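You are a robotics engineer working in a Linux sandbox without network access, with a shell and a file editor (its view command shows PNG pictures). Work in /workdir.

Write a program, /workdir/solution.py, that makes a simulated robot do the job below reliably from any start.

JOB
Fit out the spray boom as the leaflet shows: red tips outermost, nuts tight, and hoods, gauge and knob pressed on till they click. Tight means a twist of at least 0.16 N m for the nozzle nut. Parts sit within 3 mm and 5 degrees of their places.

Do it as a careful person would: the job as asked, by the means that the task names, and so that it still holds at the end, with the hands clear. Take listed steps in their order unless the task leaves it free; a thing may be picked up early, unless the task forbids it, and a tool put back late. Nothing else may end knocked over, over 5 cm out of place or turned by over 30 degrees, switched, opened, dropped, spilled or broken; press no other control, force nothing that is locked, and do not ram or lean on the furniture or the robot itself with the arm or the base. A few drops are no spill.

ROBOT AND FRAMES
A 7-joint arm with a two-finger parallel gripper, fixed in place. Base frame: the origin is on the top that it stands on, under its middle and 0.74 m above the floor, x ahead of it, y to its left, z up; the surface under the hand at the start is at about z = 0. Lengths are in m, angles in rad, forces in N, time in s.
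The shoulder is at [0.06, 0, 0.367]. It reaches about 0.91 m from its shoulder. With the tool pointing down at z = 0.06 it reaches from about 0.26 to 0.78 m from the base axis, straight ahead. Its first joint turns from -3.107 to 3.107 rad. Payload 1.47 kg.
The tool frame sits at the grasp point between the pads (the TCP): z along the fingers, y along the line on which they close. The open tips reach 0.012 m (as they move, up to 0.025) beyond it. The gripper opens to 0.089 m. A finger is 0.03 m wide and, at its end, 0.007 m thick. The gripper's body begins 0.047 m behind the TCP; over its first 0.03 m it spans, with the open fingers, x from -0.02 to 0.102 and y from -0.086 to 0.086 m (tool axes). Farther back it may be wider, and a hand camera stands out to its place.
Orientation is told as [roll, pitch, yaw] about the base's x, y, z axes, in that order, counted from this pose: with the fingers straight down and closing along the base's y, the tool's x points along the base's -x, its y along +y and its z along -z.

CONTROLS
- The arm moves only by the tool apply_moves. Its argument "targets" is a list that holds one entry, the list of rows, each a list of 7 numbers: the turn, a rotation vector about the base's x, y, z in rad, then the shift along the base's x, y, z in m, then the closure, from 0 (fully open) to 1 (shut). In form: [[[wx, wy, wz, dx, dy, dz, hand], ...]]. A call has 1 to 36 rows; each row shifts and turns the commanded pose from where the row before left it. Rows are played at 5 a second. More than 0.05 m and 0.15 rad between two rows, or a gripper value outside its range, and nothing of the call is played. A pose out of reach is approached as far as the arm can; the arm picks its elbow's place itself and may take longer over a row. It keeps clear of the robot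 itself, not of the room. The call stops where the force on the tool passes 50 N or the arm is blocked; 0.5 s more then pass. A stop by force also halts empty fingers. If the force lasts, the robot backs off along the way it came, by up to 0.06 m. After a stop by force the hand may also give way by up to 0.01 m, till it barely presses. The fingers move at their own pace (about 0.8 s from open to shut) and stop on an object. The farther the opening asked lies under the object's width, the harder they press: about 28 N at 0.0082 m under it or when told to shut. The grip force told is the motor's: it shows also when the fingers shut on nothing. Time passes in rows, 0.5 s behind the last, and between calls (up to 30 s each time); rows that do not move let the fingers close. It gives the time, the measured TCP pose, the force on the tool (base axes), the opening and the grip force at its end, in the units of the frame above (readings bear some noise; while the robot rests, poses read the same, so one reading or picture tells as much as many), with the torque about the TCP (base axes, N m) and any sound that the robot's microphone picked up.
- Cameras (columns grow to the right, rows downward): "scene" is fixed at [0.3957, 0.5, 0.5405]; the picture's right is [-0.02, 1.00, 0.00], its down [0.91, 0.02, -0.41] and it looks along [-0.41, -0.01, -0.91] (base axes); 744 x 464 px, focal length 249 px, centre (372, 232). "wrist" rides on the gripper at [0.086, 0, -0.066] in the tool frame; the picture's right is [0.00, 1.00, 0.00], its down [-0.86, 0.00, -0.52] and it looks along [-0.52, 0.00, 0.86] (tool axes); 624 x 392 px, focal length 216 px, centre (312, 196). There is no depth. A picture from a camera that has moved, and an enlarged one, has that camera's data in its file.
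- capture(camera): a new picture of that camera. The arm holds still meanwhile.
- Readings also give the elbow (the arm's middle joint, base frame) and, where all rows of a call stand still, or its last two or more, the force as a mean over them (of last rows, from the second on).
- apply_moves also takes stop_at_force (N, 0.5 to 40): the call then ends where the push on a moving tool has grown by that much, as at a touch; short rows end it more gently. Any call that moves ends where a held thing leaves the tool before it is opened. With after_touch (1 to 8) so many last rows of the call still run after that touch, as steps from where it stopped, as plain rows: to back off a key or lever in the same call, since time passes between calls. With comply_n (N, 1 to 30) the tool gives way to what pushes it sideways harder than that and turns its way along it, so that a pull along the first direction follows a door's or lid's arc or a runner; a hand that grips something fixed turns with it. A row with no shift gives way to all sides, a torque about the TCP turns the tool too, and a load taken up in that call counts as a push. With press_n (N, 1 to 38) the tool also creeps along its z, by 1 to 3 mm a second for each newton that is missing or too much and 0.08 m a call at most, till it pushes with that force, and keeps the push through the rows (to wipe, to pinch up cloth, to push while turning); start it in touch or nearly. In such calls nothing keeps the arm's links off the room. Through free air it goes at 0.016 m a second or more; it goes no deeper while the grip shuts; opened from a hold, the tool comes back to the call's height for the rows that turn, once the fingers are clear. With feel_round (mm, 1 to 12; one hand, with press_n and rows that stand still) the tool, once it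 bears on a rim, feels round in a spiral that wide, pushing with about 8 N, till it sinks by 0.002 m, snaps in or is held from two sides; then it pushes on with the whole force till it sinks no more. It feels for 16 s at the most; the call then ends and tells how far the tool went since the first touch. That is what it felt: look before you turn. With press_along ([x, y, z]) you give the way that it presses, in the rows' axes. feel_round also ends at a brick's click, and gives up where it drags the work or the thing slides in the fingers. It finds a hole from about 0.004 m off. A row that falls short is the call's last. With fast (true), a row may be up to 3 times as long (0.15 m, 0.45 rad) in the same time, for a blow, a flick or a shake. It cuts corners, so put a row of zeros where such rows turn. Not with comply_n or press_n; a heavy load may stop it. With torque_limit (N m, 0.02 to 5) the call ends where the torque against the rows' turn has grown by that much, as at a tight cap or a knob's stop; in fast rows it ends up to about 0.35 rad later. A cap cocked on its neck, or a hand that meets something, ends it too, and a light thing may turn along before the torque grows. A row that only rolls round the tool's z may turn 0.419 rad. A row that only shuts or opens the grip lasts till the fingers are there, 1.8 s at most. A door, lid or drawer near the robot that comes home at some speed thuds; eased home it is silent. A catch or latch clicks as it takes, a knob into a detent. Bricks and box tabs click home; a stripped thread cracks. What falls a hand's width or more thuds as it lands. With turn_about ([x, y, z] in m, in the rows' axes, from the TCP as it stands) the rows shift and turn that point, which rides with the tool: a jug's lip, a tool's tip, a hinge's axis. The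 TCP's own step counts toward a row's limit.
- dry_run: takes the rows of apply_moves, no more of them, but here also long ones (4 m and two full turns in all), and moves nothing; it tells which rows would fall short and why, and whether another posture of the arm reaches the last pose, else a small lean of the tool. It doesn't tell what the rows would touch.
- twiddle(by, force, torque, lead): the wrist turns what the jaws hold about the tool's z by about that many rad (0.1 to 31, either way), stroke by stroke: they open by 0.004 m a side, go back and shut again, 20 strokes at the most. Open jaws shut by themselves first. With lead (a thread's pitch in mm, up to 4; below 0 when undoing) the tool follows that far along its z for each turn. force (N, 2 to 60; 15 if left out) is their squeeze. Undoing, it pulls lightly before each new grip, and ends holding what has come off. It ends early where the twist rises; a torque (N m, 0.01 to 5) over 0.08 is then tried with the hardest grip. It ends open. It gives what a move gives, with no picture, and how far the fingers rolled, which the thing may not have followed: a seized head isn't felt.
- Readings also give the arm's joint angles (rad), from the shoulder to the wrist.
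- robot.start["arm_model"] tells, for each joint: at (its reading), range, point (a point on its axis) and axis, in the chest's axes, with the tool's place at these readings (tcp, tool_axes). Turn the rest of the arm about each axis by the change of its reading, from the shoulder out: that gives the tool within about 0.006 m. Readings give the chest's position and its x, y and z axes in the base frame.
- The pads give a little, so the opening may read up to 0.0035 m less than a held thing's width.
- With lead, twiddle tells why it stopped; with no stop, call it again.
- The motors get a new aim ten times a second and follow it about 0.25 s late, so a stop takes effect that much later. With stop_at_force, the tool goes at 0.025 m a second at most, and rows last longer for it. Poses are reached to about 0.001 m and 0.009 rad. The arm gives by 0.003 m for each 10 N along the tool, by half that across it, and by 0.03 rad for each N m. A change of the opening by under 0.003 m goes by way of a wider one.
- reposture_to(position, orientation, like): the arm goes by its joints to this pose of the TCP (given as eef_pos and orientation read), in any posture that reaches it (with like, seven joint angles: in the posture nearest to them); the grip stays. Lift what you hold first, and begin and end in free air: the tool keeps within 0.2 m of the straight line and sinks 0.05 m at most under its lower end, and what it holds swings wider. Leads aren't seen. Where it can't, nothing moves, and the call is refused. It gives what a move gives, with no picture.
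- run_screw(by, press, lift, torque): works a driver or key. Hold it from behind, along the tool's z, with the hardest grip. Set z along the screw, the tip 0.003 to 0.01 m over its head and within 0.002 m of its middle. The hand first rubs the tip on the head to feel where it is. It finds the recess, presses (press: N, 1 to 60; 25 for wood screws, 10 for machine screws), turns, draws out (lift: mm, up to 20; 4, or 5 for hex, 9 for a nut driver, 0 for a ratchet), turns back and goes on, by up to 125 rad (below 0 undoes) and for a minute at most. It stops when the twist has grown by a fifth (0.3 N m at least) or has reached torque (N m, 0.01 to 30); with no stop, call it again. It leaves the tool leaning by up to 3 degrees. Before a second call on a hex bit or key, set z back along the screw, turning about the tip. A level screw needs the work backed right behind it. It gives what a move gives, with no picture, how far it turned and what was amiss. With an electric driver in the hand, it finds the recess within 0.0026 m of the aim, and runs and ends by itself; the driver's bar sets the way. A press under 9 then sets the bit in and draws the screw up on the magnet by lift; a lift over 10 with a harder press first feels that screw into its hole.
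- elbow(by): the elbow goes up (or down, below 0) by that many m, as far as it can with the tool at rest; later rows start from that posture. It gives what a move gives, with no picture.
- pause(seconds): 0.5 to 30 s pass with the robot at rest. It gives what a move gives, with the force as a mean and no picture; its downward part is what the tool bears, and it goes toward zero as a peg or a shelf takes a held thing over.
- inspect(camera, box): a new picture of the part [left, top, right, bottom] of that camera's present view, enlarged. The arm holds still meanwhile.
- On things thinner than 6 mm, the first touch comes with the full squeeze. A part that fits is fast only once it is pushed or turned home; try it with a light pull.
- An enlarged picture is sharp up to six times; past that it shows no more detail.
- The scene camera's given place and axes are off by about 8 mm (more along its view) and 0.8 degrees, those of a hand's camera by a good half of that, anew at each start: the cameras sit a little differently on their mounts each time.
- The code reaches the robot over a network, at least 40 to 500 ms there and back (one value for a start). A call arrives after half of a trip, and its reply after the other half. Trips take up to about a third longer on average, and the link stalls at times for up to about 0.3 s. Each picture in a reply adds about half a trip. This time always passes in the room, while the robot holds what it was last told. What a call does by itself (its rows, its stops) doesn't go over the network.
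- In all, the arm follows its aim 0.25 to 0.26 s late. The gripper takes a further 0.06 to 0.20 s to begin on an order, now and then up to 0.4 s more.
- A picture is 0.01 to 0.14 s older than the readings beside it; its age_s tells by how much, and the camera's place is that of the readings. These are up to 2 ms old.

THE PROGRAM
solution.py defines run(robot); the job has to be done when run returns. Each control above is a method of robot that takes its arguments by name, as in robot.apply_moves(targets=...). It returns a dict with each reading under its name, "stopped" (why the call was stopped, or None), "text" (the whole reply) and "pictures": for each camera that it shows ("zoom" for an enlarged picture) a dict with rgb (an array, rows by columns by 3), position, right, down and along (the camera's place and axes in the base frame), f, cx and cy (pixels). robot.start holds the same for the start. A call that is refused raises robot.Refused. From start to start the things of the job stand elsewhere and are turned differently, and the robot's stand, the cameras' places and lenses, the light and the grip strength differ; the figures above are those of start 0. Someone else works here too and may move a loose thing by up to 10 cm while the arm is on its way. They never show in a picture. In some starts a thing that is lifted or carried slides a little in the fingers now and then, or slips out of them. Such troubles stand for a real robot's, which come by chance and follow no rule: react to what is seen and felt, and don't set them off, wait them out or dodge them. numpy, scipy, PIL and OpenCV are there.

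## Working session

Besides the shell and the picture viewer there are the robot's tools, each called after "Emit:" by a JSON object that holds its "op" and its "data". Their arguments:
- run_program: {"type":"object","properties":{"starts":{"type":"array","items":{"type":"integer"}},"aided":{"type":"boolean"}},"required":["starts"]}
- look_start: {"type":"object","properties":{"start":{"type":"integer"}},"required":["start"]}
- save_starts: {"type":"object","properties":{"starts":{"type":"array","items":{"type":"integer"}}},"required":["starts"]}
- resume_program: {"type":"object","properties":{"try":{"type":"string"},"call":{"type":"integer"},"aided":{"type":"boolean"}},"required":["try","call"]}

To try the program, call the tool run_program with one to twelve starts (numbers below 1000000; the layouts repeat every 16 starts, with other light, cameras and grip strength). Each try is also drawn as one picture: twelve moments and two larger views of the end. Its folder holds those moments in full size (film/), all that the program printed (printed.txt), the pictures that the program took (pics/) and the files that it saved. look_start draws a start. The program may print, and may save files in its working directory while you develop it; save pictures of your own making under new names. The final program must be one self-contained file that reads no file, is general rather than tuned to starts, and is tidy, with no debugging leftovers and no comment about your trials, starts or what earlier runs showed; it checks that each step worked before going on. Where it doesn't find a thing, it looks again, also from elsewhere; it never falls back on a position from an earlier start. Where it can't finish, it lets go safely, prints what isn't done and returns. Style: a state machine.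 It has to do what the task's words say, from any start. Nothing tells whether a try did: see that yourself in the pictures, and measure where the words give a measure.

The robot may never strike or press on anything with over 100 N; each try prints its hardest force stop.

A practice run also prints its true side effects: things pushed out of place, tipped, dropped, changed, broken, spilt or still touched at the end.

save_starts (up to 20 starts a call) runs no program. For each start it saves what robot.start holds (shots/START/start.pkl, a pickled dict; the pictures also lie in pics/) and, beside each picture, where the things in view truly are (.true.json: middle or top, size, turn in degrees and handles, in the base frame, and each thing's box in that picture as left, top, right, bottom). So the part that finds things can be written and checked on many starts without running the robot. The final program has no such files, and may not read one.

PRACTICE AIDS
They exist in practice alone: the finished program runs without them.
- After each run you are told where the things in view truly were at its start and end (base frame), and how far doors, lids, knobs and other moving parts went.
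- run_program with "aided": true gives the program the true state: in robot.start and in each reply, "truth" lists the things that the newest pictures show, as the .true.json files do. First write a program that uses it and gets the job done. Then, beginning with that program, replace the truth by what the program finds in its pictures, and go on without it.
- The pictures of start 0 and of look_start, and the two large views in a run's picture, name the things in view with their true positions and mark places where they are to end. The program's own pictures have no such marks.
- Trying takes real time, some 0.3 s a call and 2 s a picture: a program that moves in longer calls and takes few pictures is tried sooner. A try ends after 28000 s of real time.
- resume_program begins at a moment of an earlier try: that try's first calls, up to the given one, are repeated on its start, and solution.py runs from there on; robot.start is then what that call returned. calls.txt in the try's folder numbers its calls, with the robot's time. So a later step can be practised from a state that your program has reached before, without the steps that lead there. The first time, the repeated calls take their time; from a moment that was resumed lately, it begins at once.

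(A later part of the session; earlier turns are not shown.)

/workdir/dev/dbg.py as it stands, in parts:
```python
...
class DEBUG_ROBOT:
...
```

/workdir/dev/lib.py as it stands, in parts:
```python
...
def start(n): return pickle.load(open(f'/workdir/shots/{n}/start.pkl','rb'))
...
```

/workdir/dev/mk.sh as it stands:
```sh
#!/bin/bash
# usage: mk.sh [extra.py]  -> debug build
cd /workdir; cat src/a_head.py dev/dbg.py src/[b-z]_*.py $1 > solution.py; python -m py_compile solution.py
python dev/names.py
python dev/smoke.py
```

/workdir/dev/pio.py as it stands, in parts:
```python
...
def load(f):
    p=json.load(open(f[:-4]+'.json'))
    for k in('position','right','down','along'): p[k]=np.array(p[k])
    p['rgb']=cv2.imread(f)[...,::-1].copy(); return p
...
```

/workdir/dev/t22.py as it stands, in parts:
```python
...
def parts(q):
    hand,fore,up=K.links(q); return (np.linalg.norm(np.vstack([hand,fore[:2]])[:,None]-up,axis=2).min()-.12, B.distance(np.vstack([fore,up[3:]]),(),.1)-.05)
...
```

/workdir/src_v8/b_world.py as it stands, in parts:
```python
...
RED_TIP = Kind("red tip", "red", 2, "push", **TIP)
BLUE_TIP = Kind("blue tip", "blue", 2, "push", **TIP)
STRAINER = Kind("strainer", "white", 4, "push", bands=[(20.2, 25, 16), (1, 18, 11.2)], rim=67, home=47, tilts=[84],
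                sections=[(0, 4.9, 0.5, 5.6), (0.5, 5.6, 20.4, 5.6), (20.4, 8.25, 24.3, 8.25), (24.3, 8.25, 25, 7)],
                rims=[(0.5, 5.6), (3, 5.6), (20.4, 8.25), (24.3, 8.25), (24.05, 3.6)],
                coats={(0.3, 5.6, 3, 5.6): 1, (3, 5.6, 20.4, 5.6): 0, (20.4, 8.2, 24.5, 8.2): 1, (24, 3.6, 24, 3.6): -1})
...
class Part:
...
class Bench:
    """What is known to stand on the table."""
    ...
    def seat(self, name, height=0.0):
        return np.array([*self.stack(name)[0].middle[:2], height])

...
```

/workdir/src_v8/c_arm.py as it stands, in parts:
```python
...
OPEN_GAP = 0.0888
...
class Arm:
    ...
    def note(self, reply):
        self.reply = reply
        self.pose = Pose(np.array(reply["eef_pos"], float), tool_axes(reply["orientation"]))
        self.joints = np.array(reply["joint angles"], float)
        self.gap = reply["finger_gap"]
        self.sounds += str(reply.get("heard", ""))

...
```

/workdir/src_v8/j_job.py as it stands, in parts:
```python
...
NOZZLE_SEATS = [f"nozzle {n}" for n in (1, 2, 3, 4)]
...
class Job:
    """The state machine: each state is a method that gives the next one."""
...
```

Emit:
{"op": "run_program", "data": {"starts": [3020,3021,3022,3023,3024,3025,3026,3027,3028,3029,3030,3031]}}

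```text
start 3020: the program ran to its end; ended at 1161 s after 815 calls; force stops 0; side effects: none; picture: runs/039_start3020/film.png
truly, at the start (base frame, m): gauze strainer middle [0.3, -0.082, 0.013], turned 0.0 degrees; red spray tip middle [0.326, 0.092, 0.01], turned -39.0 degrees; gauze strainer middle [0.586, 0.075, 0.013], turned 178.0 degrees; blue spray tip middle [0.451, 0.064, 0.01], turned -10.0 degrees; gauze strainer middle [0.208, -0.149, 0.013], turned 87.0 degrees; blue spray tip middle [0.396, 0.004, 0.01], turned 173.0 degrees; gauze strainer middle [0.53, 0.108, 0.013], turned -141.0 degrees; red spray tip middle [0.124, -0.359, 0.01], turned -151.0 degrees; nozzle nut middle [0.527, 0.168, 0.011], turned 21.0 degrees; drift hood middle [0.294, 0.183, 0.025], turned 5.0 degrees; nozzle nut middle [0.544, 0.338, 0.011], turned 27.0 degrees; drift hood middle [0.656, 0.336, 0.025], turned 102.0 degrees; nozzle nut middle [0.146, -0.32, 0.011], turned 59.0 degrees; drift hood middle [0.347, -0.441, 0.025], turned -131.0 degrees; nozzle nut middle [-0.008, -0.306, 0.011], turned -173.0 degrees; drift hood middle [0.177, -0.524, 0.025], turned -63.0 degrees
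truly, at the end (base frame, m): gauze strainer middle [0.312, -0.155, 0.06], turned -12.0 degrees; red spray tip middle [0.509, 0.042, 0.077], turned -54.0 degrees; blue spray tip middle [0.41, -0.057, 0.077], turned 37.0 degrees; blue spray tip middle [0.071, -0.034, 0.008], turned -29.0 degrees; red spray tip middle [0.211, -0.255, 0.077], turned -118.0 degrees; nozzle nut middle [0.527, 0.168, 0.011], turned 21.0 degrees; drift hood middle [0.294, 0.183, 0.025], turned 5.0 degrees; nozzle nut middle [0.544, 0.338, 0.011], turned 27.0 degrees; drift hood middle [0.656, 0.336, 0.025], turned 102.0 degrees; nozzle nut middle [0.146, -0.32, 0.011], turned 59.0 degrees; drift hood middle [0.347, -0.441, 0.025], turned -131.0 degrees; drift hood middle [0.177, -0.524, 0.025], turned -63.0 degrees; pressure gauge middle [0.213, 0.055, 0.018], turned 36.0 degrees; tap knob middle [0.254, -0.123, 0.01], turned 44.0 degrees
pick: the part has slipped out of the fingers
carry: the part has slipped out of the fingers
Not done: blue tip on nozzle 2, nut on nozzle 1, nut on nozzle 2, nut on nozzle 3, nut on nozzle 4, hood on nozzle 1, hood on nozzle 2, hood on nozzle 3, hood on nozzle 4, gauge on tee, knob on tap

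start 3021: the program ran to its end; ended at 1593 s after 799 calls; force stops 0; side effects: none; picture: runs/039_start3021/film.png
truly, at the start (base frame, m): gauze strainer middle [0.285, 0.382, 0.013], turned -14.0 degrees; red spray tip middle [0.158, 0.253, 0.01], turned -178.0 degrees; gauze strainer middle [0.419, 0.499, 0.013], turned -94.0 degrees; blue spray tip middle [0.281, 0.285, 0.01], turned -30.0 degrees; gauze strainer middle [0.076, 0.555, 0.013], turned -49.0 degrees; blue spray tip middle [0.262, -0.282, 0.01], turned -26.0 degrees; gauze strainer middle [0.28, 0.242, 0.013], turned -109.0 degrees; red spray tip middle [0.247, 0.142, 0.01], turned -123.0 degrees; nozzle nut middle [0.432, 0.637, 0.011], turned 24.0 degrees; drift hood middle [0.149, 0.516, 0.025], turned -176.0 degrees; nozzle nut middle [0.248, 0.458, 0.011], turned -67.0 degrees; drift hood middle [0.212, 0.734, 0.025], turned 35.0 degrees; nozzle nut middle [0.581, -0.125, 0.011], turned 26.0 degrees; drift hood middle [0.446, -0.136, 0.025], turned 11.0 degrees; nozzle nut middle [0.352, -0.089, 0.011], turned -10.0 degrees; drift hood middle [0.221, -0.119, 0.025], turned 103.0 degrees
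truly, at the end (base frame, m): blue spray tip middle [0.33, 0.3, 0.077], turned 15.0 degrees; blue spray tip middle [0.33, 0.16, 0.077], turned 57.0 degrees; red spray tip middle [0.329, 0.02, 0.077], turned -128.0 degrees; drift hood middle [0.33, 0.3, 0.068], turned 154.0 degrees; nozzle nut middle [0.33, 0.3, 0.069], turned -38.0 degrees; drift hood middle [0.33, 0.44, 0.068], turned 15.0 degrees; nozzle nut middle [0.33, 0.16, 0.068], turned 30.0 degrees; drift hood middle [0.33, 0.16, 0.068], turned 61.0 degrees; nozzle nut middle [0.33, 0.02, 0.069], turned 17.0 degrees; drift hood middle [0.33, 0.02, 0.068], turned 141.0 degrees; pressure gauge middle [0.33, 0.23, 0.064], turned 35.0 degrees; tap knob middle [0.41, 0.23, 0.065], turned -96.0 degrees; boom pipe middle [0.393, 0.23, 0.041], turned -90.0 degrees; leaflet middle [0.63, 0.329, 0.133], turned -80.0 degrees
The boom is fitted out.

start 3022: the program ran to its end; ended at 1532 s after 814 calls; force stops 0; side effects: none; picture: runs/039_start3022/film.png
truly, at the start (base frame, m): gauze strainer middle [0.738, 0.21, 0.013], turned 57.0 degrees; red spray tip middle [0.364, 0.162, 0.01], turned 154.0 degrees; gauze strainer middle [0.195, -0.03, 0.013], turned 178.0 degrees; gauze strainer middle [0.578, 0.071, 0.013], turned -42.0 degrees; blue spray tip middle [0.36, -0.035, 0.01], turned 68.0 degrees; gauze strainer middle [0.348, 0.292, 0.013], turned 127.0 degrees; red spray tip middle [0.014, -0.215, 0.01], turned -118.0 degrees; nozzle nut middle [0.418, 0.188, 0.011], turned -117.0 degrees; drift hood middle [0.656, 0.126, 0.025], turned -3.0 degrees; nozzle nut middle [0.392, 0.248, 0.011], turned -102.0 degrees; drift hood middle [0.616, 0.256, 0.025], turned 31.0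 degrees; nozzle nut middle [0.074, -0.277, 0.011], turned 158.0 degrees; drift hood middle [0.163, -0.319, 0.025], turned 124.0 degrees; nozzle nut middle [0.303, -0.457, 0.011], turned 69.0 degrees; drift hood middle [0.066, -0.417, 0.025], turned 45.0 degrees; pressure gauge middle [0.412, 0.028, 0.018], turned -156.0 degrees
truly, at the end (base frame, m): blue spray tip middle [0.311, -0.155, 0.077], turned -74.0 degrees; blue spray tip middle [0.41, -0.057, 0.077], turned 105.0 degrees; red spray tip middle [0.212, -0.255, 0.077], turned -76.0 degrees; drift hood middle [0.41, -0.056, 0.068], turned -24.0 degrees; nozzle nut middle [0.41, -0.056, 0.068], turned 124.0 degrees; nozzle nut middle [0.311, -0.156, 0.069], turned -160.0 degrees; drift hood middle [0.311, -0.156, 0.068], turned -145.0 degrees; nozzle nut middle [0.212, -0.255, 0.068], turned 77.0 degrees; drift hood middle [0.212, -0.255, 0.068], turned 76.0 degrees; pressure gauge middle [0.36, -0.106, 0.064], turned -98.0 degrees; tap knob middle [0.417, -0.163, 0.065], turned -81.0 degrees; boom pipe middle [0.405, -0.15, 0.041], turned -135.0 degrees; leaflet middle [0.552, -0.354, 0.133], turned -133.0 degrees
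The boom is fitted out.

start 3023: the program ran to its end; ended at 1466 s after 832 calls; force stops 0; side effects: none; picture: runs/039_start3023/film.png
truly, at the start (base frame, m): gauze strainer middle [0.454, 0.218, 0.013], turned -25.0 degrees; gauze strainer middle [0.76, 0.065, 0.013], turned -130.0 degrees; blue spray tip middle [0.156, -0.181, 0.01], turned 43.0 degrees; gauze strainer middle [0.789, 0.121, 0.013], turned -138.0 degrees; blue spray tip middle [0.128, -0.285, 0.01], turned 54.0 degrees; gauze strainer middle [0.433, 0.035, 0.013], turned -118.0 degrees; red spray tip middle [0.269, -0.087, 0.01], turned 165.0 degrees; nozzle nut middle [0.767, 0.331, 0.011], turned 121.0 degrees; drift hood middle [0.499, 0.281, 0.025], turned 82.0 degrees; nozzle nut middle [0.486, 0.095, 0.011], turned 85.0 degrees; drift hood middle [0.626, 0.242, 0.025], turned -69.0 degrees; nozzle nut middle [0.322, -0.342, 0.011], turned -44.0 degrees; drift hood middle [0.395, -0.391, 0.025], turned 71.0 degrees; nozzle nut middle [0.222, -0.26, 0.011], turned 16.0 degrees; drift hood middle [0.161, -0.435, 0.025], turned -123.0 degrees; pressure gauge middle [0.283, 0.115, 0.018], turned 113.0 degrees
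truly, at the end (base frame, m): red spray tip middle [0.283, -0.184, 0.077], turned -69.0 degrees; blue spray tip middle [0.481, 0.014, 0.077], turned 107.0 degrees; blue spray tip middle [0.381, -0.085, 0.077], turned 115.0 degrees; drift hood middle [0.481, 0.014, 0.068], turned 49.0 degrees; nozzle nut middle [0.481, 0.014, 0.068], turned -135.0 degrees; nozzle nut middle [0.283, -0.184, 0.068], turned -120.0 degrees; drift hood middle [0.382, -0.085, 0.068], turned 108.0 degrees; nozzle nut middle [0.382, -0.085, 0.069], turned 105.0 degrees; drift hood middle [0.283, -0.184, 0.068], turned -85.0 degrees; pressure gauge middle [0.431, -0.035, 0.064], turned 97.0 degrees; tap knob middle [0.488, -0.092, 0.065], turned 165.0 degrees; boom pipe middle [0.476, -0.08, 0.041], turned -135.0 degrees; leaflet middle [0.651, -0.212, 0.133], turned -130.0 degrees
The boom is fitted out.

start 3024: the program ran to its end; ended at 1484 s after 815 calls; force stops 0; side effects: none; picture: runs/039_start3024/film.png
truly, at the start (base frame, m): gauze strainer middle [0.434, 0.567, 0.013], turned -162.0 degrees; red spray tip middle [0.09, 0.33, 0.01], turned 85.0 degrees; gauze strainer middle [0.188, 0.746, 0.013], turned 49.0 degrees; blue spray tip middle [0.277, 0.463, 0.01], turned 63.0 degrees; gauze strainer middle [0.276, 0.353, 0.013], turned -41.0 degrees; blue spray tip middle [0.332, 0.006, 0.01], turned 34.0 degrees; gauze strainer middle [0.156, 0.345, 0.013], turned -23.0 degrees; red spray tip middle [0.275, 0.221, 0.01], turned 106.0 degrees; nozzle nut middle [0.407, 0.682, 0.011], turned -34.0 degrees; drift hood middle [0.337, 0.58, 0.025], turned 124.0 degrees; nozzle nut middle [0.154, 0.701, 0.011], turned -168.0 degrees; drift hood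 middle [0.112, 0.426, 0.025], turned 133.0 degrees; nozzle nut middle [0.266, -0.221, 0.011], turned 39.0 degrees; drift hood middle [0.378, -0.055, 0.025], turned -90.0 degrees; nozzle nut middle [0.224, -0.165, 0.011], turned -175.0 degrees; drift hood middle [0.289, -0.083, 0.025], turned -106.0 degrees
truly, at the end (base frame, m): blue spray tip middle [0.33, 0.35, 0.077], turned -70.0 degrees; blue spray tip middle [0.33, 0.21, 0.077], turned 156.0 degrees; red spray tip middle [0.33, 0.07, 0.077], turned 109.0 degrees; drift hood middle [0.33, 0.35, 0.068], turned 115.0 degrees; nozzle nut middle [0.33, 0.35, 0.069], turned 157.0 degrees; drift hood middle [0.33, 0.49, 0.068], turned 113.0 degrees; nozzle nut middle [0.33, 0.07, 0.069], turned 87.0 degrees; drift hood middle [0.33, 0.21, 0.068], turned -43.0 degrees; nozzle nut middle [0.33, 0.21, 0.069], turned -112.0 degrees; drift hood middle [0.33, 0.07, 0.068], turned -73.0 degrees; pressure gauge middle [0.33, 0.28, 0.064], turned 56.0 degrees; tap knob middle [0.41, 0.28, 0.065], turned 149.0 degrees; boom pipe middle [0.393, 0.28, 0.041], turned -90.0 degrees; leaflet middle [0.615, 0.238, 0.133], turned -85.0 degrees
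The boom is fitted out.

start 3025: the program ran to its end; ended at 1852 s after 898 calls; force stops 0; side effects: none; picture: runs/039_start3025/film.png
truly, at the start (base frame, m): red spray tip middle [0.308, -0.02, 0.01], turned 10.0 degrees; gauze strainer middle [0.622, 0.185, 0.013], turned -83.0 degrees; blue spray tip middle [0.289, 0.183, 0.01], turned -74.0 degrees; gauze strainer middle [0.508, 0.177, 0.013], turned -84.0 degrees; blue spray tip middle [0.336, 0.008, 0.01], turned -106.0 degrees; gauze strainer middle [0.365, 0.065, 0.013], turned 165.0 degrees; red spray tip middle [0.294, 0.023, 0.01], turned -72.0 degrees; nozzle nut middle [0.688, 0.308, 0.011], turned -96.0 degrees; drift hood middle [0.522, 0.299, 0.025], turned 173.0 degrees; nozzle nut middle [0.312, 0.274, 0.011], turned -91.0 degrees; drift hood middle [0.742, 0.137, 0.025], turned 56.0 degrees; nozzle nut middle [0.041, -0.335, 0.011], turned 40.0 degrees; drift hood middle [0.057, -0.233, 0.025], turned -110.0 degrees; nozzle nut middle [0.211, -0.315, 0.011], turned 63.0 degrees; drift hood middle [-0.065, -0.349, 0.025], turned -14.0 degrees; pressure gauge middle [0.143, -0.294, 0.018], turned -52.0 degrees
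truly, at the end (base frame, m): blue spray tip middle [0.409, 0.014, 0.077], turned -105.0 degrees; blue spray tip middle [0.311, -0.085, 0.077], turned -86.0 degrees; red spray tip middle [0.212, -0.184, 0.077], turned -76.0 degrees; drift hood middle [0.508, 0.113, 0.068], turned 147.0 degrees; nozzle nut middle [0.41, 0.014, 0.069], turned -136.0 degrees; drift hood middle [0.41, 0.014, 0.068], turned 51.0 degrees; nozzle nut middle [0.212, -0.184, 0.069], turned 72.0 degrees; drift hood middle [0.311, -0.085, 0.068], turned -34.0 degrees; nozzle nut middle [0.311, -0.085, 0.068], turned 31.0 degrees; drift hood middle [0.212, -0.184, 0.068], turned 49.0 degrees; pressure gauge middle [0.36, -0.035, 0.064], turned 33.0 degrees; tap knob middle [0.417, -0.092, 0.065], turned 71.0 degrees; boom pipe middle [0.405, -0.08, 0.041], turned -135.0 degrees; leaflet middle [0.541, -0.289, 0.133], turned -145.0 degrees
pick: the part is not between the fingers
The boom is fitted out.

start 3026: the program ran to its end; ended at 1505 s after 866 calls; force stops 0; side effects: none; picture: runs/039_start3026/film.png
truly, at the start (base frame, m): gauze strainer middle [0.509, 0.346, 0.013], turned -9.0 degrees; red spray tip middle [0.134, -0.194, 0.01], turned -73.0 degrees; gauze strainer middle [0.32, 0.289, 0.013], turned -104.0 degrees; blue spray tip middle [0.487, 0.165, 0.01], turned 151.0 degrees; gauze strainer middle [0.716, 0.205, 0.013], turned -119.0 degrees; blue spray tip middle [0.259, 0.164, 0.01], turned 62.0 degrees; gauze strainer middle [0.432, 0.107, 0.013], turned 134.0 degrees; red spray tip middle [0.385, -0.318, 0.01], turned -153.0 degrees; nozzle nut middle [0.659, 0.274, 0.011], turned -86.0 degrees; drift hood middle [0.81, 0.217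, 0.025], turned 72.0 degrees; nozzle nut middle [0.461, 0.397, 0.011], turned -103.0 degrees; drift hood middle [0.55, 0.444, 0.025], turned -169.0 degrees; nozzle nut middle [0.147, -0.28, 0.011], turned 25.0 degrees; drift hood middle [0.206, -0.219, 0.025], turned 106.0 degrees; nozzle nut middle [0.179, 0.067, 0.011], turned 170.0 degrees; drift hood middle [0.076, -0.312, 0.025], turned -75.0 degrees
truly, at the end (base frame, m): blue spray tip middle [0.481, 0.085, 0.077], turned -150.0 degrees; blue spray tip middle [0.381, -0.014, 0.077], turned 16.0 degrees; red spray tip middle [0.283, -0.113, 0.077], turned -134.0 degrees; nozzle nut middle [0.481, 0.085, 0.069], turned -94.0 degrees; drift hood middle [0.481, 0.085, 0.068], turned 71.0 degrees; drift hood middle [0.58, 0.184, 0.068], turned 164.0 degrees; nozzle nut middle [0.283, -0.113, 0.068], turned 72.0 degrees; drift hood middle [0.382, -0.014, 0.068], turned 158.0 degrees; nozzle nut middle [0.382, -0.014, 0.068], turned 40.0 degrees; drift hood middle [0.283, -0.113, 0.068], turned -14.0 degrees; pressure gauge middle [0.431, 0.035, 0.064], turned 172.0 degrees; tap knob middle [0.488, -0.021, 0.065], turned 58.0 degrees; boom pipe middle [0.476, -0.009, 0.041], turned -135.0 degrees; leaflet middle [0.656, -0.152, 0.133], turned -133.0 degrees
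pick: the part is not between the fingers
The boom is fitted out.

start 3027: the program ran to its end; ended at 1464 s after 844 calls; force stops 0; side effects: none; picture: runs/039_start3027/film.png
truly, at the start (base frame, m): red spray tip middle [0.402, 0.071, 0.01], turned -4.0 degrees; gauze strainer middle [0.424, 0.33, 0.013], turned -140.0 degrees; blue spray tip middle [0.345, 0.23, 0.01], turned 35.0 degrees; gauze strainer middle [0.71, 0.204, 0.013], turned -79.0 degrees; blue spray tip middle [0.212, -0.094, 0.01], turned -145.0 degrees; gauze strainer middle [0.393, 0.248, 0.013], turned 20.0 degrees; red spray tip middle [0.152, -0.092, 0.01], turned 116.0 degrees; nozzle nut middle [0.413, 0.383, 0.011], turned -48.0 degrees; drift hood middle [0.695, 0.326, 0.025], turned 44.0 degrees; nozzle nut middle [0.495, 0.175, 0.011], turned 48.0 degrees; drift hood middle [0.776, 0.235, 0.025], turned -122.0 degrees; nozzle nut middle [0.34, -0.341, 0.011], turned -69.0 degrees; drift hood middle [0.187, -0.206, 0.025], turned 128.0 degrees; nozzle nut middle [0.088, -0.15, 0.011], turned -24.0 degrees; drift hood middle [0.167, -0.325, 0.025], turned -61.0 degrees; pressure gauge middle [0.431, 0.127, 0.018], turned 81.0 degrees
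truly, at the end (base frame, m): blue spray tip middle [0.481, 0.084, 0.077], turned 8.0 degrees; blue spray tip middle [0.382, -0.014, 0.077], turned -109.0 degrees; red spray tip middle [0.282, -0.113, 0.077], turned 107.0 degrees; nozzle nut middle [0.481, 0.084, 0.069], turned -84.0 degrees; drift hood middle [0.58, 0.183, 0.068], turned 35.0 degrees; drift hood middle [0.481, 0.084, 0.068], turned -125.0 degrees; nozzle nut middle [0.381, -0.015, 0.068], turned -34.0 degrees; drift hood middle [0.381, -0.015, 0.068], turned -177.0 degrees; nozzle nut middle [0.282, -0.113, 0.069], turned 68.0 degrees; drift hood middle [0.282, -0.113, 0.068], turned 14.0 degrees; pressure gauge middle [0.431, 0.035, 0.064], turned -51.0 degrees; tap knob middle [0.488, -0.022, 0.065], turned -23.0 degrees; boom pipe middle [0.475, -0.01, 0.041], turned -135.0 degrees; leaflet middle [0.603, -0.215, 0.133], turned -144.0 degrees
carry: the arm did not get there (stopped in row 3: the arm was blocked (arm near the robot's body); the commanded pose is now the measured one)
The boom is fitted out.

start 3028: the program ran to its end; ended at 1335 s after 774 calls; force stops 0; side effects: none; picture: runs/039_start3028/film.png
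truly, at the start (base frame, m): gauze strainer middle [0.556, -0.284, 0.013], turned -29.0 degrees; red spray tip middle [0.069, -0.491, 0.01], turned -62.0 degrees; gauze strainer middle [0.629, -0.306, 0.013], turned 144.0 degrees; blue spray tip middle [0.181, -0.21, 0.01], turned 29.0 degrees; gauze strainer middle [0.346, -0.231, 0.013], turned 65.0 degrees; blue spray tip middle [-0.226, -0.336, 0.01], turned -129.0 degrees; gauze strainer middle [0.385, -0.162, 0.018], turned -138.0 degrees; red spray tip middle [0.274, -0.119, 0.007], turned -2.0 degrees; nozzle nut middle [0.77, -0.18, 0.011], turned 40.0 degrees; drift hood middle [0.456, 0.022, 0.025], turned -140.0 degrees; nozzle nut middle [0.625, -0.361, 0.011], turned -87.0 degrees; drift hood middle [0.667, -0.163, 0.025], turned -37.0 degrees; nozzle nut middle [0.095, -0.222, 0.011], turned 52.0 degrees; drift hood middle [-0.005, -0.195, 0.025], turned -81.0 degrees; nozzle nut middle [-0.192, -0.409, 0.011], turned 83.0 degrees; drift hood middle [-0.07, -0.308, 0.025], turned -75.0 degrees
truly, at the end (base frame, m): red spray tip middle [0.49, -0.28, 0.077], turned -3.0 degrees; blue spray tip middle [0.35, -0.279, 0.077], turned 83.0 degrees; blue spray tip middle [0.21, -0.28, 0.077], turned -63.0 degrees; red spray tip middle [0.069, -0.28, 0.077], turned 61.0 degrees; nozzle nut middle [0.49, -0.279, 0.069], turned 144.0 degrees; drift hood middle [0.35, -0.279, 0.068], turned 171.0 degrees; nozzle nut middle [0.35, -0.279, 0.069], turned -100.0 degrees; drift hood middle [0.49, -0.279, 0.068], turned -55.0 degrees; nozzle nut middle [0.07, -0.279, 0.068], turned -43.0 degrees; drift hood middle [0.07, -0.279, 0.068], turned -61.0 degrees; nozzle nut middle [0.21, -0.279, 0.069], turned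 142.0 degrees; drift hood middle [0.21, -0.279, 0.068], turned -25.0 degrees; pressure gauge middle [0.28, -0.279, 0.064], turned -139.0 degrees; tap knob middle [0.28, -0.359, 0.065], turned 161.0 degrees; boom pipe middle [0.28, -0.342, 0.041], turned -180.0 degrees; leaflet middle [0.344, -0.566, 0.133], turned -173.0 degrees
The boom is fitted out.

start 3029: the program ran to its end; ended at 1512 s after 851 calls; force stops 0; side effects: none; picture: runs/039_start3029/film.png
truly, at the start (base frame, m): gauze strainer middle [0.557, 0.158, 0.013], turned 88.0 degrees; red spray tip middle [0.335, -0.024, 0.007], turned 69.0 degrees; gauze strainer middle [0.668, 0.292, 0.013], turned 101.0 degrees; blue spray tip middle [0.508, 0.186, 0.01], turned -122.0 degrees; gauze strainer middle [0.322, 0.197, 0.013], turned -176.0 degrees; blue spray tip middle [0.207, -0.166, 0.01], turned -53.0 degrees; gauze strainer middle [0.648, 0.123, 0.013], turned 170.0 degrees; red spray tip middle [0.19, -0.251, 0.01], turned -46.0 degrees; nozzle nut middle [0.797, 0.17, 0.011], turned 162.0 degrees; drift hood middle [0.454, 0.303, 0.025], turned -18.0 degrees; nozzle nut middle [0.547, 0.219, 0.011], turned 131.0 degrees; drift hood middle [0.658, 0.208, 0.025], turned -75.0 degrees; nozzle nut middle [0.126, -0.19, 0.011], turned -179.0 degrees; drift hood middle [0.095, -0.416, 0.025], turned 79.0 degrees; nozzle nut middle [0.352, -0.469, 0.011], turned 167.0 degrees; drift hood middle [0.19, -0.384, 0.025], turned -55.0 degrees
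truly, at the end (base frame, m): red spray tip middle [0.248, -0.219, 0.077], turned 138.0 degrees; blue spray tip middle [0.446, -0.022, 0.077], turned -150.0 degrees; blue spray tip middle [0.346, -0.12, 0.077], turned -48.0 degrees; drift hood middle [0.445, -0.021, 0.068], turned -58.0 degrees; nozzle nut middle [0.445, -0.021, 0.068], turned 9.0 degrees; drift hood middle [0.544, 0.078, 0.068], turned -87.0 degrees; nozzle nut middle [0.346, -0.12, 0.069], turned -137.0 degrees; drift hood middle [0.247, -0.219, 0.068], turned 115.0 degrees; nozzle nut middle [0.247, -0.219, 0.069], turned -107.0 degrees; drift hood middle [0.346, -0.12, 0.068], turned -7.0 degrees; pressure gauge middle [0.396, -0.071, 0.064], turned -18.0 degrees; tap knob middle [0.452, -0.127, 0.065], turned 103.0 degrees; boom pipe middle [0.44, -0.115, 0.041], turned -135.0 degrees; leaflet middle [0.561, -0.285, 0.133], turned -136.0 degrees
The boom is fitted out.

start 3030: the program ran to its end; ended at 1384 s after 829 calls; force stops 0; side effects: none; picture: runs/039_start3030/film.png
truly, at the start (base frame, m): gauze strainer middle [0.594, 0.248, 0.013], turned -33.0 degrees; red spray tip middle [0.375, -0.024, 0.01], turned -54.0 degrees; gauze strainer middle [0.294, 0.194, 0.013], turned 58.0 degrees; blue spray tip middle [0.405, 0.005, 0.01], turned -168.0 degrees; gauze strainer middle [0.457, 0.073, 0.013], turned 1.0 degrees; blue spray tip middle [0.123, -0.373, 0.01], turned 142.0 degrees; gauze strainer middle [0.481, 0.238, 0.013], turned 97.0 degrees; red spray tip middle [0.205, 0.044, 0.01], turned 107.0 degrees; nozzle nut middle [0.786, 0.015, 0.011], turned 27.0 degrees; drift hood middle [0.514, 0.157, 0.025], turned 90.0 degrees; nozzle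 nut middle [0.799, 0.137, 0.011], turned 156.0 degrees; drift hood middle [0.638, 0.121, 0.025], turned 158.0 degrees; nozzle nut middle [0.122, -0.29, 0.011], turned 143.0 degrees; drift hood middle [0.199, -0.364, 0.025], turned 139.0 degrees; nozzle nut middle [0.012, -0.344, 0.011], turned -32.0 degrees; drift hood middle [0.365, -0.482, 0.025], turned 18.0 degrees
truly, at the end (base frame, m): blue spray tip middle [0.409, -0.057, 0.077], turned -131.0 degrees; blue spray tip middle [0.31, -0.156, 0.077], turned -169.0 degrees; red spray tip middle [0.211, -0.255, 0.077], turned 32.0 degrees; nozzle nut middle [0.409, -0.056, 0.068], turned 51.0 degrees; drift hood middle [0.508, 0.042, 0.068], turned 76.0 degrees; drift hood middle [0.409, -0.056, 0.068], turned 136.0 degrees; nozzle nut middle [0.31, -0.155, 0.068], turned -163.0 degrees; drift hood middle [0.31, -0.155, 0.068], turned -170.0 degrees; nozzle nut middle [0.211, -0.254, 0.068], turned -82.0 degrees; drift hood middle [0.211, -0.254, 0.068], turned 94.0 degrees; pressure gauge middle [0.36, -0.106, 0.064], turned 63.0 degrees; tap knob middle [0.416, -0.163, 0.065], turned -14.0 degrees; boom pipe middle [0.404, -0.15, 0.041], turned -135.0 degrees; leaflet middle [0.592, -0.323, 0.133], turned -129.0 degrees
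The boom is fitted out.

start 3031: the program ran to its end; ended at 1694 s after 797 calls; force stops 0; side effects: none; picture: runs/039_start3031/film.png
truly, at the start (base frame, m): gauze strainer middle [0.694, -0.317, 0.013], turned -177.0 degrees; red spray tip middle [0.107, -0.365, 0.01], turned 79.0 degrees; gauze strainer middle [0.475, -0.224, 0.013], turned 179.0 degrees; blue spray tip middle [0.525, -0.061, 0.01], turned -149.0 degrees; gauze strainer middle [0.651, -0.246, 0.013], turned 2.0 degrees; blue spray tip middle [0.166, -0.233, 0.01], turned 178.0 degrees; gauze strainer middle [0.589, -0.037, 0.013], turned 121.0 degrees; red spray tip middle [0.273, -0.229, 0.01], turned -60.0 degrees; nozzle nut middle [0.78, -0.129, 0.011], turned 21.0 degrees; drift hood middle [0.653, -0.174, 0.025], turned 148.0 degrees; nozzle nut middle [0.331, -0.216, 0.011], turned -161.0 degrees; drift hood middle [0.682, -0.396, 0.025], turned -47.0 degrees; nozzle nut middle [0.091, -0.263, 0.011], turned -139.0 degrees; drift hood middle [0.018, -0.412, 0.025], turned -33.0 degrees; nozzle nut middle [-0.058, -0.182, 0.011], turned 12.0 degrees; drift hood middle [0.009, -0.32, 0.025], turned -108.0 degrees
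truly, at the end (base frame, m): red spray tip middle [0.17, -0.28, 0.077], turned 159.0 degrees; blue spray tip middle [0.45, -0.28, 0.077], turned -177.0 degrees; blue spray tip middle [0.31, -0.28, 0.077], turned 41.0 degrees; red spray tip middle [0.59, -0.28, 0.077], turned 5.0 degrees; nozzle nut middle [0.59, -0.28, 0.069], turned -130.0 degrees; drift hood middle [0.45, -0.28, 0.068], turned 130.0 degrees; nozzle nut middle [0.31, -0.28, 0.068], turned 135.0 degrees; drift hood middle [0.59, -0.28, 0.068], turned 98.0 degrees; nozzle nut middle [0.17, -0.28, 0.069], turned -24.0 degrees; drift hood middle [0.31, -0.28, 0.068], turned 12.0 degrees; nozzle nut middle [0.45, -0.28, 0.068], turned 68.0 degrees; drift hood middle [0.17, -0.28, 0.068], turned -81.0 degrees; pressure gauge middle [0.38, -0.28, 0.064], turned -47.0 degrees; tap knob middle [0.38, -0.36, 0.065], turned 116.0 degrees; boom pipe middle [0.38, -0.343, 0.041], turned 180.0 degrees; leaflet middle [0.284, -0.592, 0.133], turned -175.0 degrees
The boom is fitted out.
```

```bash
cd /workdir; ls runs/039_start3020/film | tr '\n' ' '; python - <<'E'
import glob,json,os
fs=sorted(glob.glob('runs/039_start3020/pics/*.json'),key=lambda f:int(os.path.basename(f).split('_')[0]))
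print(len(fs)); print(json.load(open(fs[60])))
E
awk '$1>=215 && $1<=420 {printf "%s:%s ", $1,substr($4,1,1)}' runs/039_start3020/calls.txt
```

```text
00_0s.png 01_37s.png 02_85s.png 03_123s.png 04_176s.png 05_248s.png 06_386s.png 07_532s.png 08_710s.png 09_830s.png 10_1024s.png 11_1161s.png 186
{'position': [0.2775, -0.2138, 0.1503], 'right': [-0.6795, -0.7336, -0.0025], 'down': [-0.5866, 0.5413, 0.6024], 'along': [-0.4406, 0.4109, -0.7982], 'f': 215.5, 'cx': 312.0, 'cy': 196.0, 'age_s': 0.126}
215:a 216:i 217:r 218:a 219:d 220:a 221:a 222:a 223:a 224:a 225:r 226:a 227:c 228:i 229:r 230:a 231:i 232:a 233:r 234:r 235:a 236:d 237:i 238:c 239:a 240:a 241:a 242:a 243:r 244:r 245:a 246:d 247:i 248:a 249:a 250:a 251:a 252:a 253:a 254:i 255:r 256:a 257:d 258:a 259:a 260:a 261:a 262:a 263:a 264:r 265:r 266:a 267:d 268:i 269:c 270:a 271:a 272:a 273:r 274:r 275:a 276:d 277:i 278:a 279:a 280:a 281:a 282:a 283:a 284:i 285:r 286:a 287:d 288:a 289:a 290:a 291:a 292:a 293:r 294:a 295:c 296:i 297:r 298:a 299:i 300:r 301:r 302:a 303:c 304:i 305:r 306:a 307:i 308:r 309:a 310:c 311:i 312:r 313:a 314:i 315:a 316:r 317:a 318:d 319:i 320:c 321:a 322:a 323:a 324:a 325:a 326:r 327:a 328:d 329:i 330:a 331:a 332:a 333:a 334:a 335:a 336:i 337:r 338:a 339:d 340:a 341:a 342:a 343:a 344:a 345:a 346:r 347:r 348:a 349:d 350:i 351:c 352:a 353:a 354:a 355:r 356:a 357:d 358:i 359:a 360:a 361:a 362:a 363:a 364:a 365:i 366:r 367:a 368:d 369:a 370:a 371:a 372:a 373:a 374:a 375:r 376:a 377:c 378:i 379:r 380:a 381:i 382:r 383:a 384:c 385:i 386:r 387:a 388:i 389:a 390:r 391:a 392:d 393:i 394:c 395:r 396:a 397:c 398:r 399:a 400:c 401:i 402:r 403:a 404:i 405:a 406:r 407:a 408:d 409:i 410:c 411:a 412:a 413:a 414:a 415:r 416:a 417:d 418:i 419:a 420:a 
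```

View /workdir/runs/039_start3020/film.png

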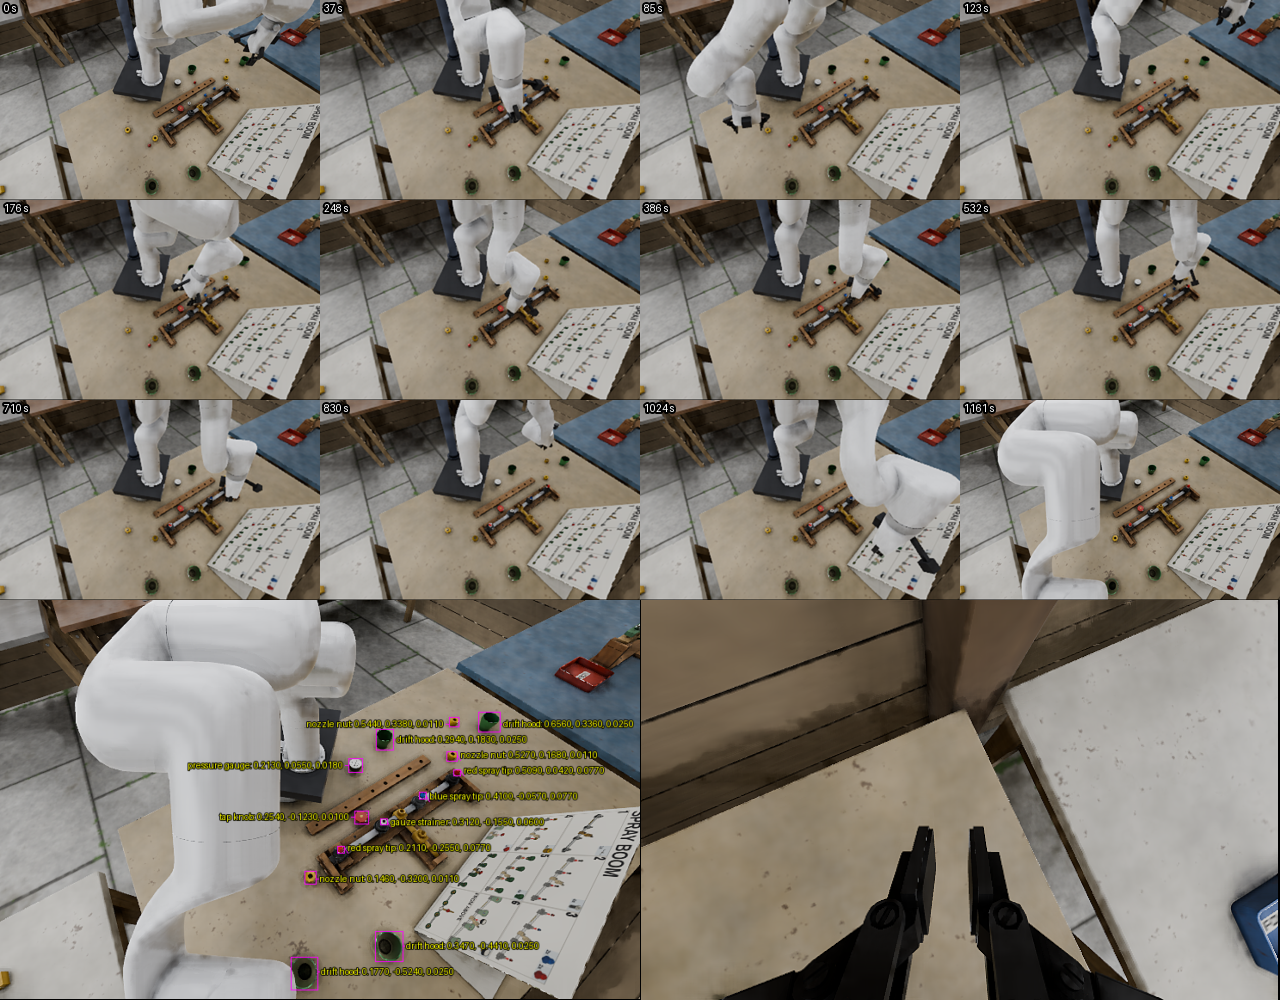

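```bash
cd /workdir; python - <<'E'
import glob,json,os,cv2,numpy as np
d='runs/039_start3020'
fs=[f for f in sorted(glob.glob(d+'/pics/*.png'),key=lambda f:int(os.path.basename(f).split('_')[0])) if '/000_' not in f]
calls=[l.split() for l in open(d+'/calls.txt')]
pc=[c for c in calls if c[3] in('capture','inspect')]
print(len(fs),len(pc))
print(' '.join(f"{c[0]}:{c[3][0]}"+(f"({c[1]})" if int(c[0])%10==0 else '') for c in calls[420:520]))
tiles=[]
for f,c in zip(fs,pc):
    if 430<int(c[0])<505:
        im=cv2.resize(cv2.imread(f),(312,196)); cv2.putText(im,c[0],(3,16),0,.6,(0,255,255),2); tiles.append(im)
tiles=tiles[:25]; tiles+=[tiles[0]*0]*(-len(tiles)%5)
cv2.imwrite('v/a.png',np.vstack([np.hstack(tiles[i:i+5]) for i in range(0,len(tiles),5)]))
E
```

```text
184 184
421:a 422:a 423:a 424:a 425:i 426:r 427:a 428:d 429:a 430:a(560.9) 431:a 432:a 433:a 434:a 435:r 436:a 437:c 438:r 439:a 440:c(574.9) 441:i 442:r 443:a 444:i 445:a 446:r 447:a 448:d 449:i 450:c(615.0) 451:a 452:a 453:a 454:a 455:a 456:a 457:a 458:a 459:a 460:a(627.2) 461:a 462:a 463:a 464:r 465:r 466:a 467:c 468:r 469:a 470:c(638.4) 471:i 472:r 473:a 474:i 475:a 476:r 477:a 478:d 479:i 480:c(678.9) 481:a 482:a 483:a 484:a 485:a 486:a 487:r 488:r 489:a 490:a(695.0) 491:r 492:a 493:c 494:r 495:a 496:c 497:r 498:a 499:c 500:r(707.0) 501:a 502:c 503:r 504:a 505:c 506:r 507:r 508:a 509:c 510:r(719.3) 511:r 512:r 513:r 514:a 515:c 516:r 517:r 518:r 519:a 520:c(732.2)
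```

View /workdir/v/a.png

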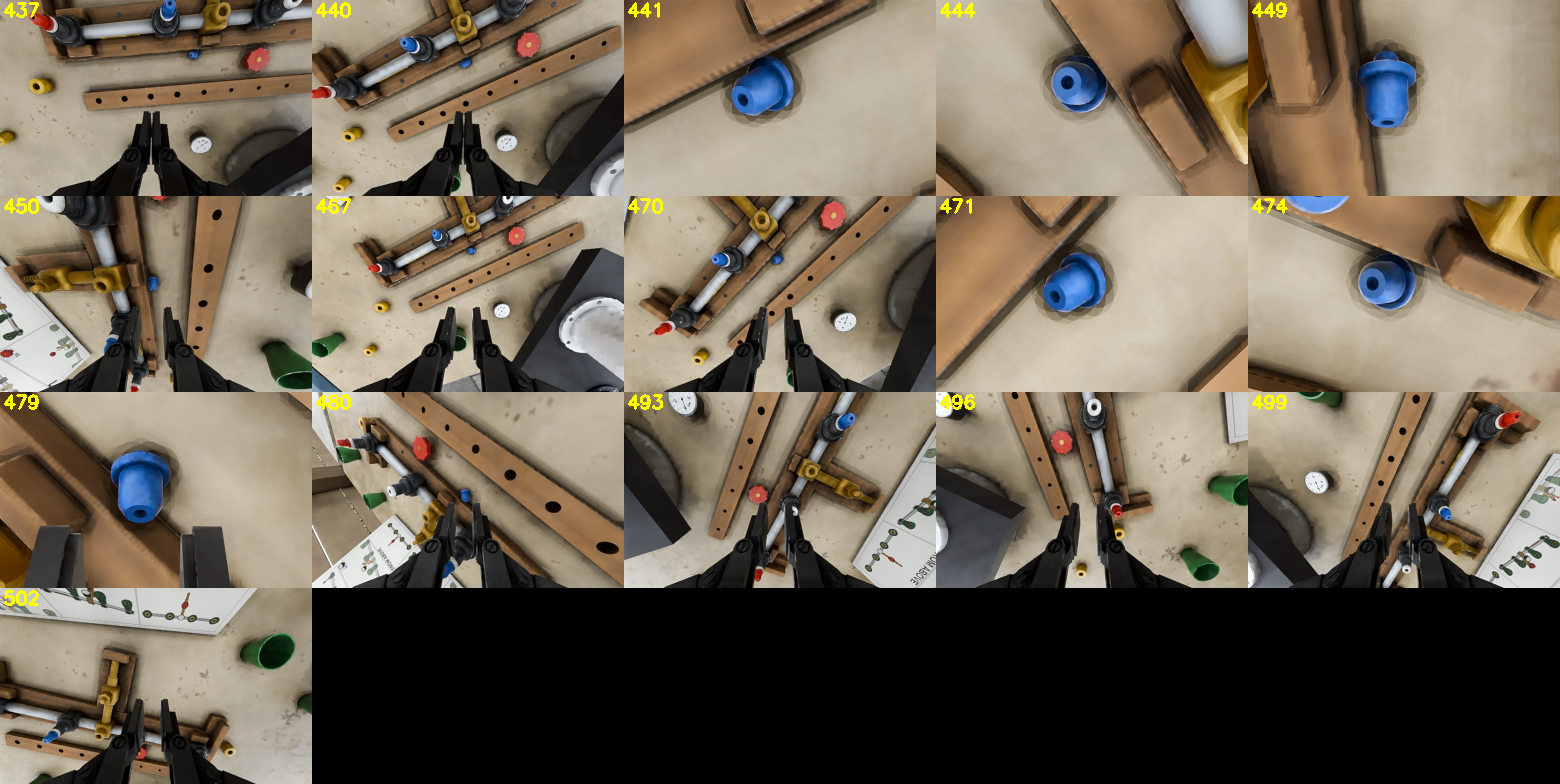

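```bash
cd /workdir; export OMP_NUM_THREADS=1 OPENBLAS_NUM_THREADS=1; cat > dev/x_res.py <<'E'


_FITTED = [(STRAINER, s) for s in NOZZLE_SEATS] + [(RED_TIP, "nozzle 1"), (RED_TIP, "nozzle 4"), (BLUE_TIP, "nozzle 3")]
for _k, _s in _FITTED:
    _k.count -= 1
_place = Bench.place_boom
def _place_boom(self, frame):
    _place(self, frame)
    for k, s in _FITTED:
        self.parts.append(Part(k, self.seat(s, k.home + k.height / 2), seat=s))
Bench.place_boom = _place_boom
_choose0 = Job.choose
def _choose(self):
    self.done |= set(_FITTED)
    return self.finish if len(self.done) > len(_FITTED) else _choose0(self)
Job.choose = _choose
E
dev/mk.sh dev/x_res.py
```

```text
smoke ok
```

Emit:
{"op": "resume_program", "data": {"try": "039_start3020", "call": 434, "aided": true}}

```text
start 3020: the program crashed; ended at 569 s after 0 calls; force stops 0; side effects: none; picture: runs/040_start3020/film.png
truly, at the start (base frame, m): gauze strainer middle [0.3, -0.082, 0.013], turned 0.0 degrees; red spray tip middle [0.326, 0.092, 0.01], turned -39.0 degrees; gauze strainer middle [0.586, 0.075, 0.013], turned 178.0 degrees; blue spray tip middle [0.451, 0.064, 0.01], turned -10.0 degrees; gauze strainer middle [0.208, -0.149, 0.013], turned 87.0 degrees; blue spray tip middle [0.396, 0.004, 0.01], turned 173.0 degrees; gauze strainer middle [0.53, 0.108, 0.013], turned -141.0 degrees; red spray tip middle [0.124, -0.359, 0.01], turned -151.0 degrees; nozzle nut middle [0.527, 0.168, 0.011], turned 21.0 degrees; drift hood middle [0.294, 0.183, 0.025], turned 5.0 degrees; nozzle nut middle [0.544, 0.338, 0.011], turned 27.0 degrees; drift hood middle [0.656, 0.336, 0.025], turned 102.0 degrees; nozzle nut middle [0.146, -0.32, 0.011], turned 59.0 degrees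; drift hood middle [0.347, -0.441, 0.025], turned -131.0 degrees; nozzle nut middle [-0.008, -0.306, 0.011], turned -173.0 degrees; drift hood middle [0.177, -0.524, 0.025], turned -63.0 degrees
truly, at the end (base frame, m): gauze strainer middle [0.312, -0.155, 0.06], turned -12.0 degrees; red spray tip middle [0.509, 0.042, 0.077], turned -54.0 degrees; gauze strainer middle [0.41, -0.056, 0.06], turned 150.0 degrees; blue spray tip middle [0.41, -0.057, 0.077], turned 37.0 degrees; gauze strainer middle [0.212, -0.255, 0.06], turned 67.0 degrees; blue spray tip middle [0.343, -0.061, 0.009], turned 164.0 degrees; gauze strainer middle [0.509, 0.043, 0.06], turned 150.0 degrees; red spray tip middle [0.211, -0.255, 0.077], turned -118.0 degrees; nozzle nut middle [0.527, 0.168, 0.011], turned 21.0 degrees; drift hood middle [0.294, 0.183, 0.025], turned 5.0 degrees; drift hood middle [0.656, 0.336, 0.025], turned 102.0 degrees; nozzle nut middle [0.146, -0.32, 0.011], turned 59.0 degrees; drift hood middle [0.347, -0.441, 0.025], turned -131.0 degrees; nozzle nut middle [-0.008, -0.306, 0.011], turned -173.0 degrees; drift hood middle [0.177, -0.524, 0.025], turned -63.0 degrees; pressure gauge middle [0.213, 0.055, 0.018], turned 36.0 degrees
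Traceback (most recent call last):
  File "solution.py", line 2047, in run
    Job(robot).run()
    ~~~^^^^^^^
  File "solution.py", line 1665, in __init__
    self.scene = robot.start["pictures"]["scene"]
                 ~~~~~~~~~~~~~~~~~~~~~~~^^^^^^^^^
KeyError: 'scene'
```

```bash
cd /workdir; export OMP_NUM_THREADS=1 OPENBLAS_NUM_THREADS=1; ls -t dev/x*.py | head -6; cut -c1-220 dev/x3.py | head -30; grep -n "def DEBUG_ROBOT" -A28 dev/dbg.py | cut -c1-200
```

```text
dev/x_res.py
dev/x_search.py
dev/x_drop.py
dev/x3.py
dev/x2.py
dev/x1.py

def run(robot):
    import base64,pickle
    s,K=pickle.loads(base64.b64decode(b'gASVvBgAAAAAAAB9lCiMB3N0b3BwZWSUTowEdGV4dJRYdQEAAHQ6IDAuMAplZWZfcG9zOiBbMC4zNzgzLCAtMC4zMjQ4LCAwLjM0NzRdCm9yaWVudGF0aW9uOiBbMC4wLCAwLjAsIDAuMDAyXQpmb3JjZTogWzAuMSwgLTAuNiwgMC4xXQp3
    R=DEBUG_ROBOT(robot); now=R.start; R.start=s
    j=Job(R); j.arm.note(now); j.arm.aim=j.arm.pose; j.arm.asked_gap=j.arm.gap
    b=K[2]; j.bench.boom=Pose(**b['boom']); j.bench.leaflet=Pose(**b['leaflet']); j.bench.parts=[Part(globals()[x['kind']],x['middle'],x['axis'],x['seat']) for x in b['parts']]
    j.last_seen=np.zeros(3); j.locate=j.recover; j.choose=lambda:print('free',j.arm.pose.p,j.arm.joints); j.choose.__name__='choose'
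    print(j.arm.joints); j.run()
```

Emit:
{"op": "save_starts", "data": {"starts": [3020,3027]}}

```text
shots/3020: start.pkl, pics/000_scene.true.json, pics/000_wrist.true.json
shots/3027: start.pkl, pics/000_scene.true.json, pics/000_wrist.true.json
```

```bash
cd /workdir; export OMP_NUM_THREADS=1 OPENBLAS_NUM_THREADS=1; cat > dev/mkres.py <<'E'
# usage: mkres.py start  -> debug build that can be resumed (edit _FITTED in x_res.py)
import sys,pickle,base64,os
s=pickle.load(open(f'/workdir/shots/{sys.argv[1]}/start.pkl','rb'))
for p in s['pictures'].values(): p['rgb']=None
open('/tmp/x.py','w').write(open('/workdir/dev/x_res.py').read()+f'''

def run(robot):
    import base64,pickle
    s=pickle.loads(base64.b64decode({base64.b64encode(pickle.dumps(s))!r}))
    R=DEBUG_ROBOT(robot); now=R.start; R.start=s
    s["pictures"]["scene"]=R.capture(camera="scene")["pictures"]["scene"]
    j=Job(R); j.arm.note(now); j.arm.aim=j.arm.pose; j.arm.asked_gap=OPEN_GAP
    j.run()
''')
os.system('/workdir/dev/mk.sh /tmp/x.py')
E
python dev/mkres.py 3020
```

```text
Traceback (most recent call last):
  File "/workdir/dev/smoke.py", line 8, in <module>
    try: runpy.run_path('/workdir/solution.py')['run'](R())
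         ~~~~~~~~~~~~~~~~~~~~~~~~~~~~~~~~~~~~~~~~~~~~~^^^^^
  File "/workdir/solution.py", line 2070, in run
    s["pictures"]["scene"]=R.capture(camera="scene")["pictures"]["scene"]
                           ~~~~~~~~~^^^^^^^^^^^^^^^^
  File "/workdir/solution.py", line 140, in f
    r=getattr(s.r,n)(**k); _STATE['t']=r.get('t',_STATE['t'])
      ~~~~~~~^^^^^^^
AttributeError: 'R' object has no attribute 'capture'
```

Emit:
{"op": "resume_program", "data": {"try": "039_start3020", "call": 434, "aided": true}}

```text
start 3020: the program ran to its end; ended at 836 s after 164 calls; force stops 0; side effects: none; picture: runs/042_start3020/film.png
truly, at the start (base frame, m): gauze strainer middle [0.3, -0.082, 0.013], turned 0.0 degrees; red spray tip middle [0.326, 0.092, 0.01], turned -39.0 degrees; gauze strainer middle [0.586, 0.075, 0.013], turned 178.0 degrees; blue spray tip middle [0.451, 0.064, 0.01], turned -10.0 degrees; gauze strainer middle [0.208, -0.149, 0.013], turned 87.0 degrees; blue spray tip middle [0.396, 0.004, 0.01], turned 173.0 degrees; gauze strainer middle [0.53, 0.108, 0.013], turned -141.0 degrees; red spray tip middle [0.124, -0.359, 0.01], turned -151.0 degrees; nozzle nut middle [0.527, 0.168, 0.011], turned 21.0 degrees; drift hood middle [0.294, 0.183, 0.025], turned 5.0 degrees; nozzle nut middle [0.544, 0.338, 0.011], turned 27.0 degrees; drift hood middle [0.656, 0.336, 0.025], turned 102.0 degrees; nozzle nut middle [0.146, -0.32, 0.011], turned 59.0 degrees; drift hood middle [0.347, -0.441, 0.025], turned -131.0 degrees; nozzle nut middle [-0.008, -0.306, 0.011], turned -173.0 degrees; drift hood middle [0.177, -0.524, 0.025], turned -63.0 degrees
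truly, at the end (base frame, m): gauze strainer middle [0.311, -0.155, 0.06], turned -12.0 degrees; red spray tip middle [0.509, 0.042, 0.077], turned -54.0 degrees; gauze strainer middle [0.41, -0.056, 0.06], turned 150.0 degrees; blue spray tip middle [0.41, -0.057, 0.077], turned 37.0 degrees; gauze strainer middle [0.212, -0.255, 0.06], turned 67.0 degrees; blue spray tip middle [0.311, -0.155, 0.077], turned -42.0 degrees; gauze strainer middle [0.509, 0.043, 0.06], turned 150.0 degrees; red spray tip middle [0.211, -0.255, 0.077], turned -118.0 degrees; nozzle nut middle [0.527, 0.168, 0.011], turned 21.0 degrees; drift hood middle [0.294, 0.183, 0.025], turned 5.0 degrees; drift hood middle [0.656, 0.336, 0.025], turned 102.0 degrees; nozzle nut middle [0.146, -0.32, 0.011], turned 59.0 degrees; drift hood middle [0.347, -0.441, 0.025], turned -131.0 degrees; nozzle nut middle [-0.008, -0.306, 0.011], turned -173.0 degrees; drift hood middle [0.177, -0.524, 0.025], turned -63.0 degrees; pressure gauge middle [0.213, 0.055, 0.018], turned 36.0 degrees
pick: the part has slipped out of the fingers
Not done: nut on nozzle 1, nut on nozzle 2, nut on nozzle 3, nut on nozzle 4, hood on nozzle 1, hood on nozzle 2, hood on nozzle 3, hood on nozzle 4, gauge on tee, knob on tap
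```

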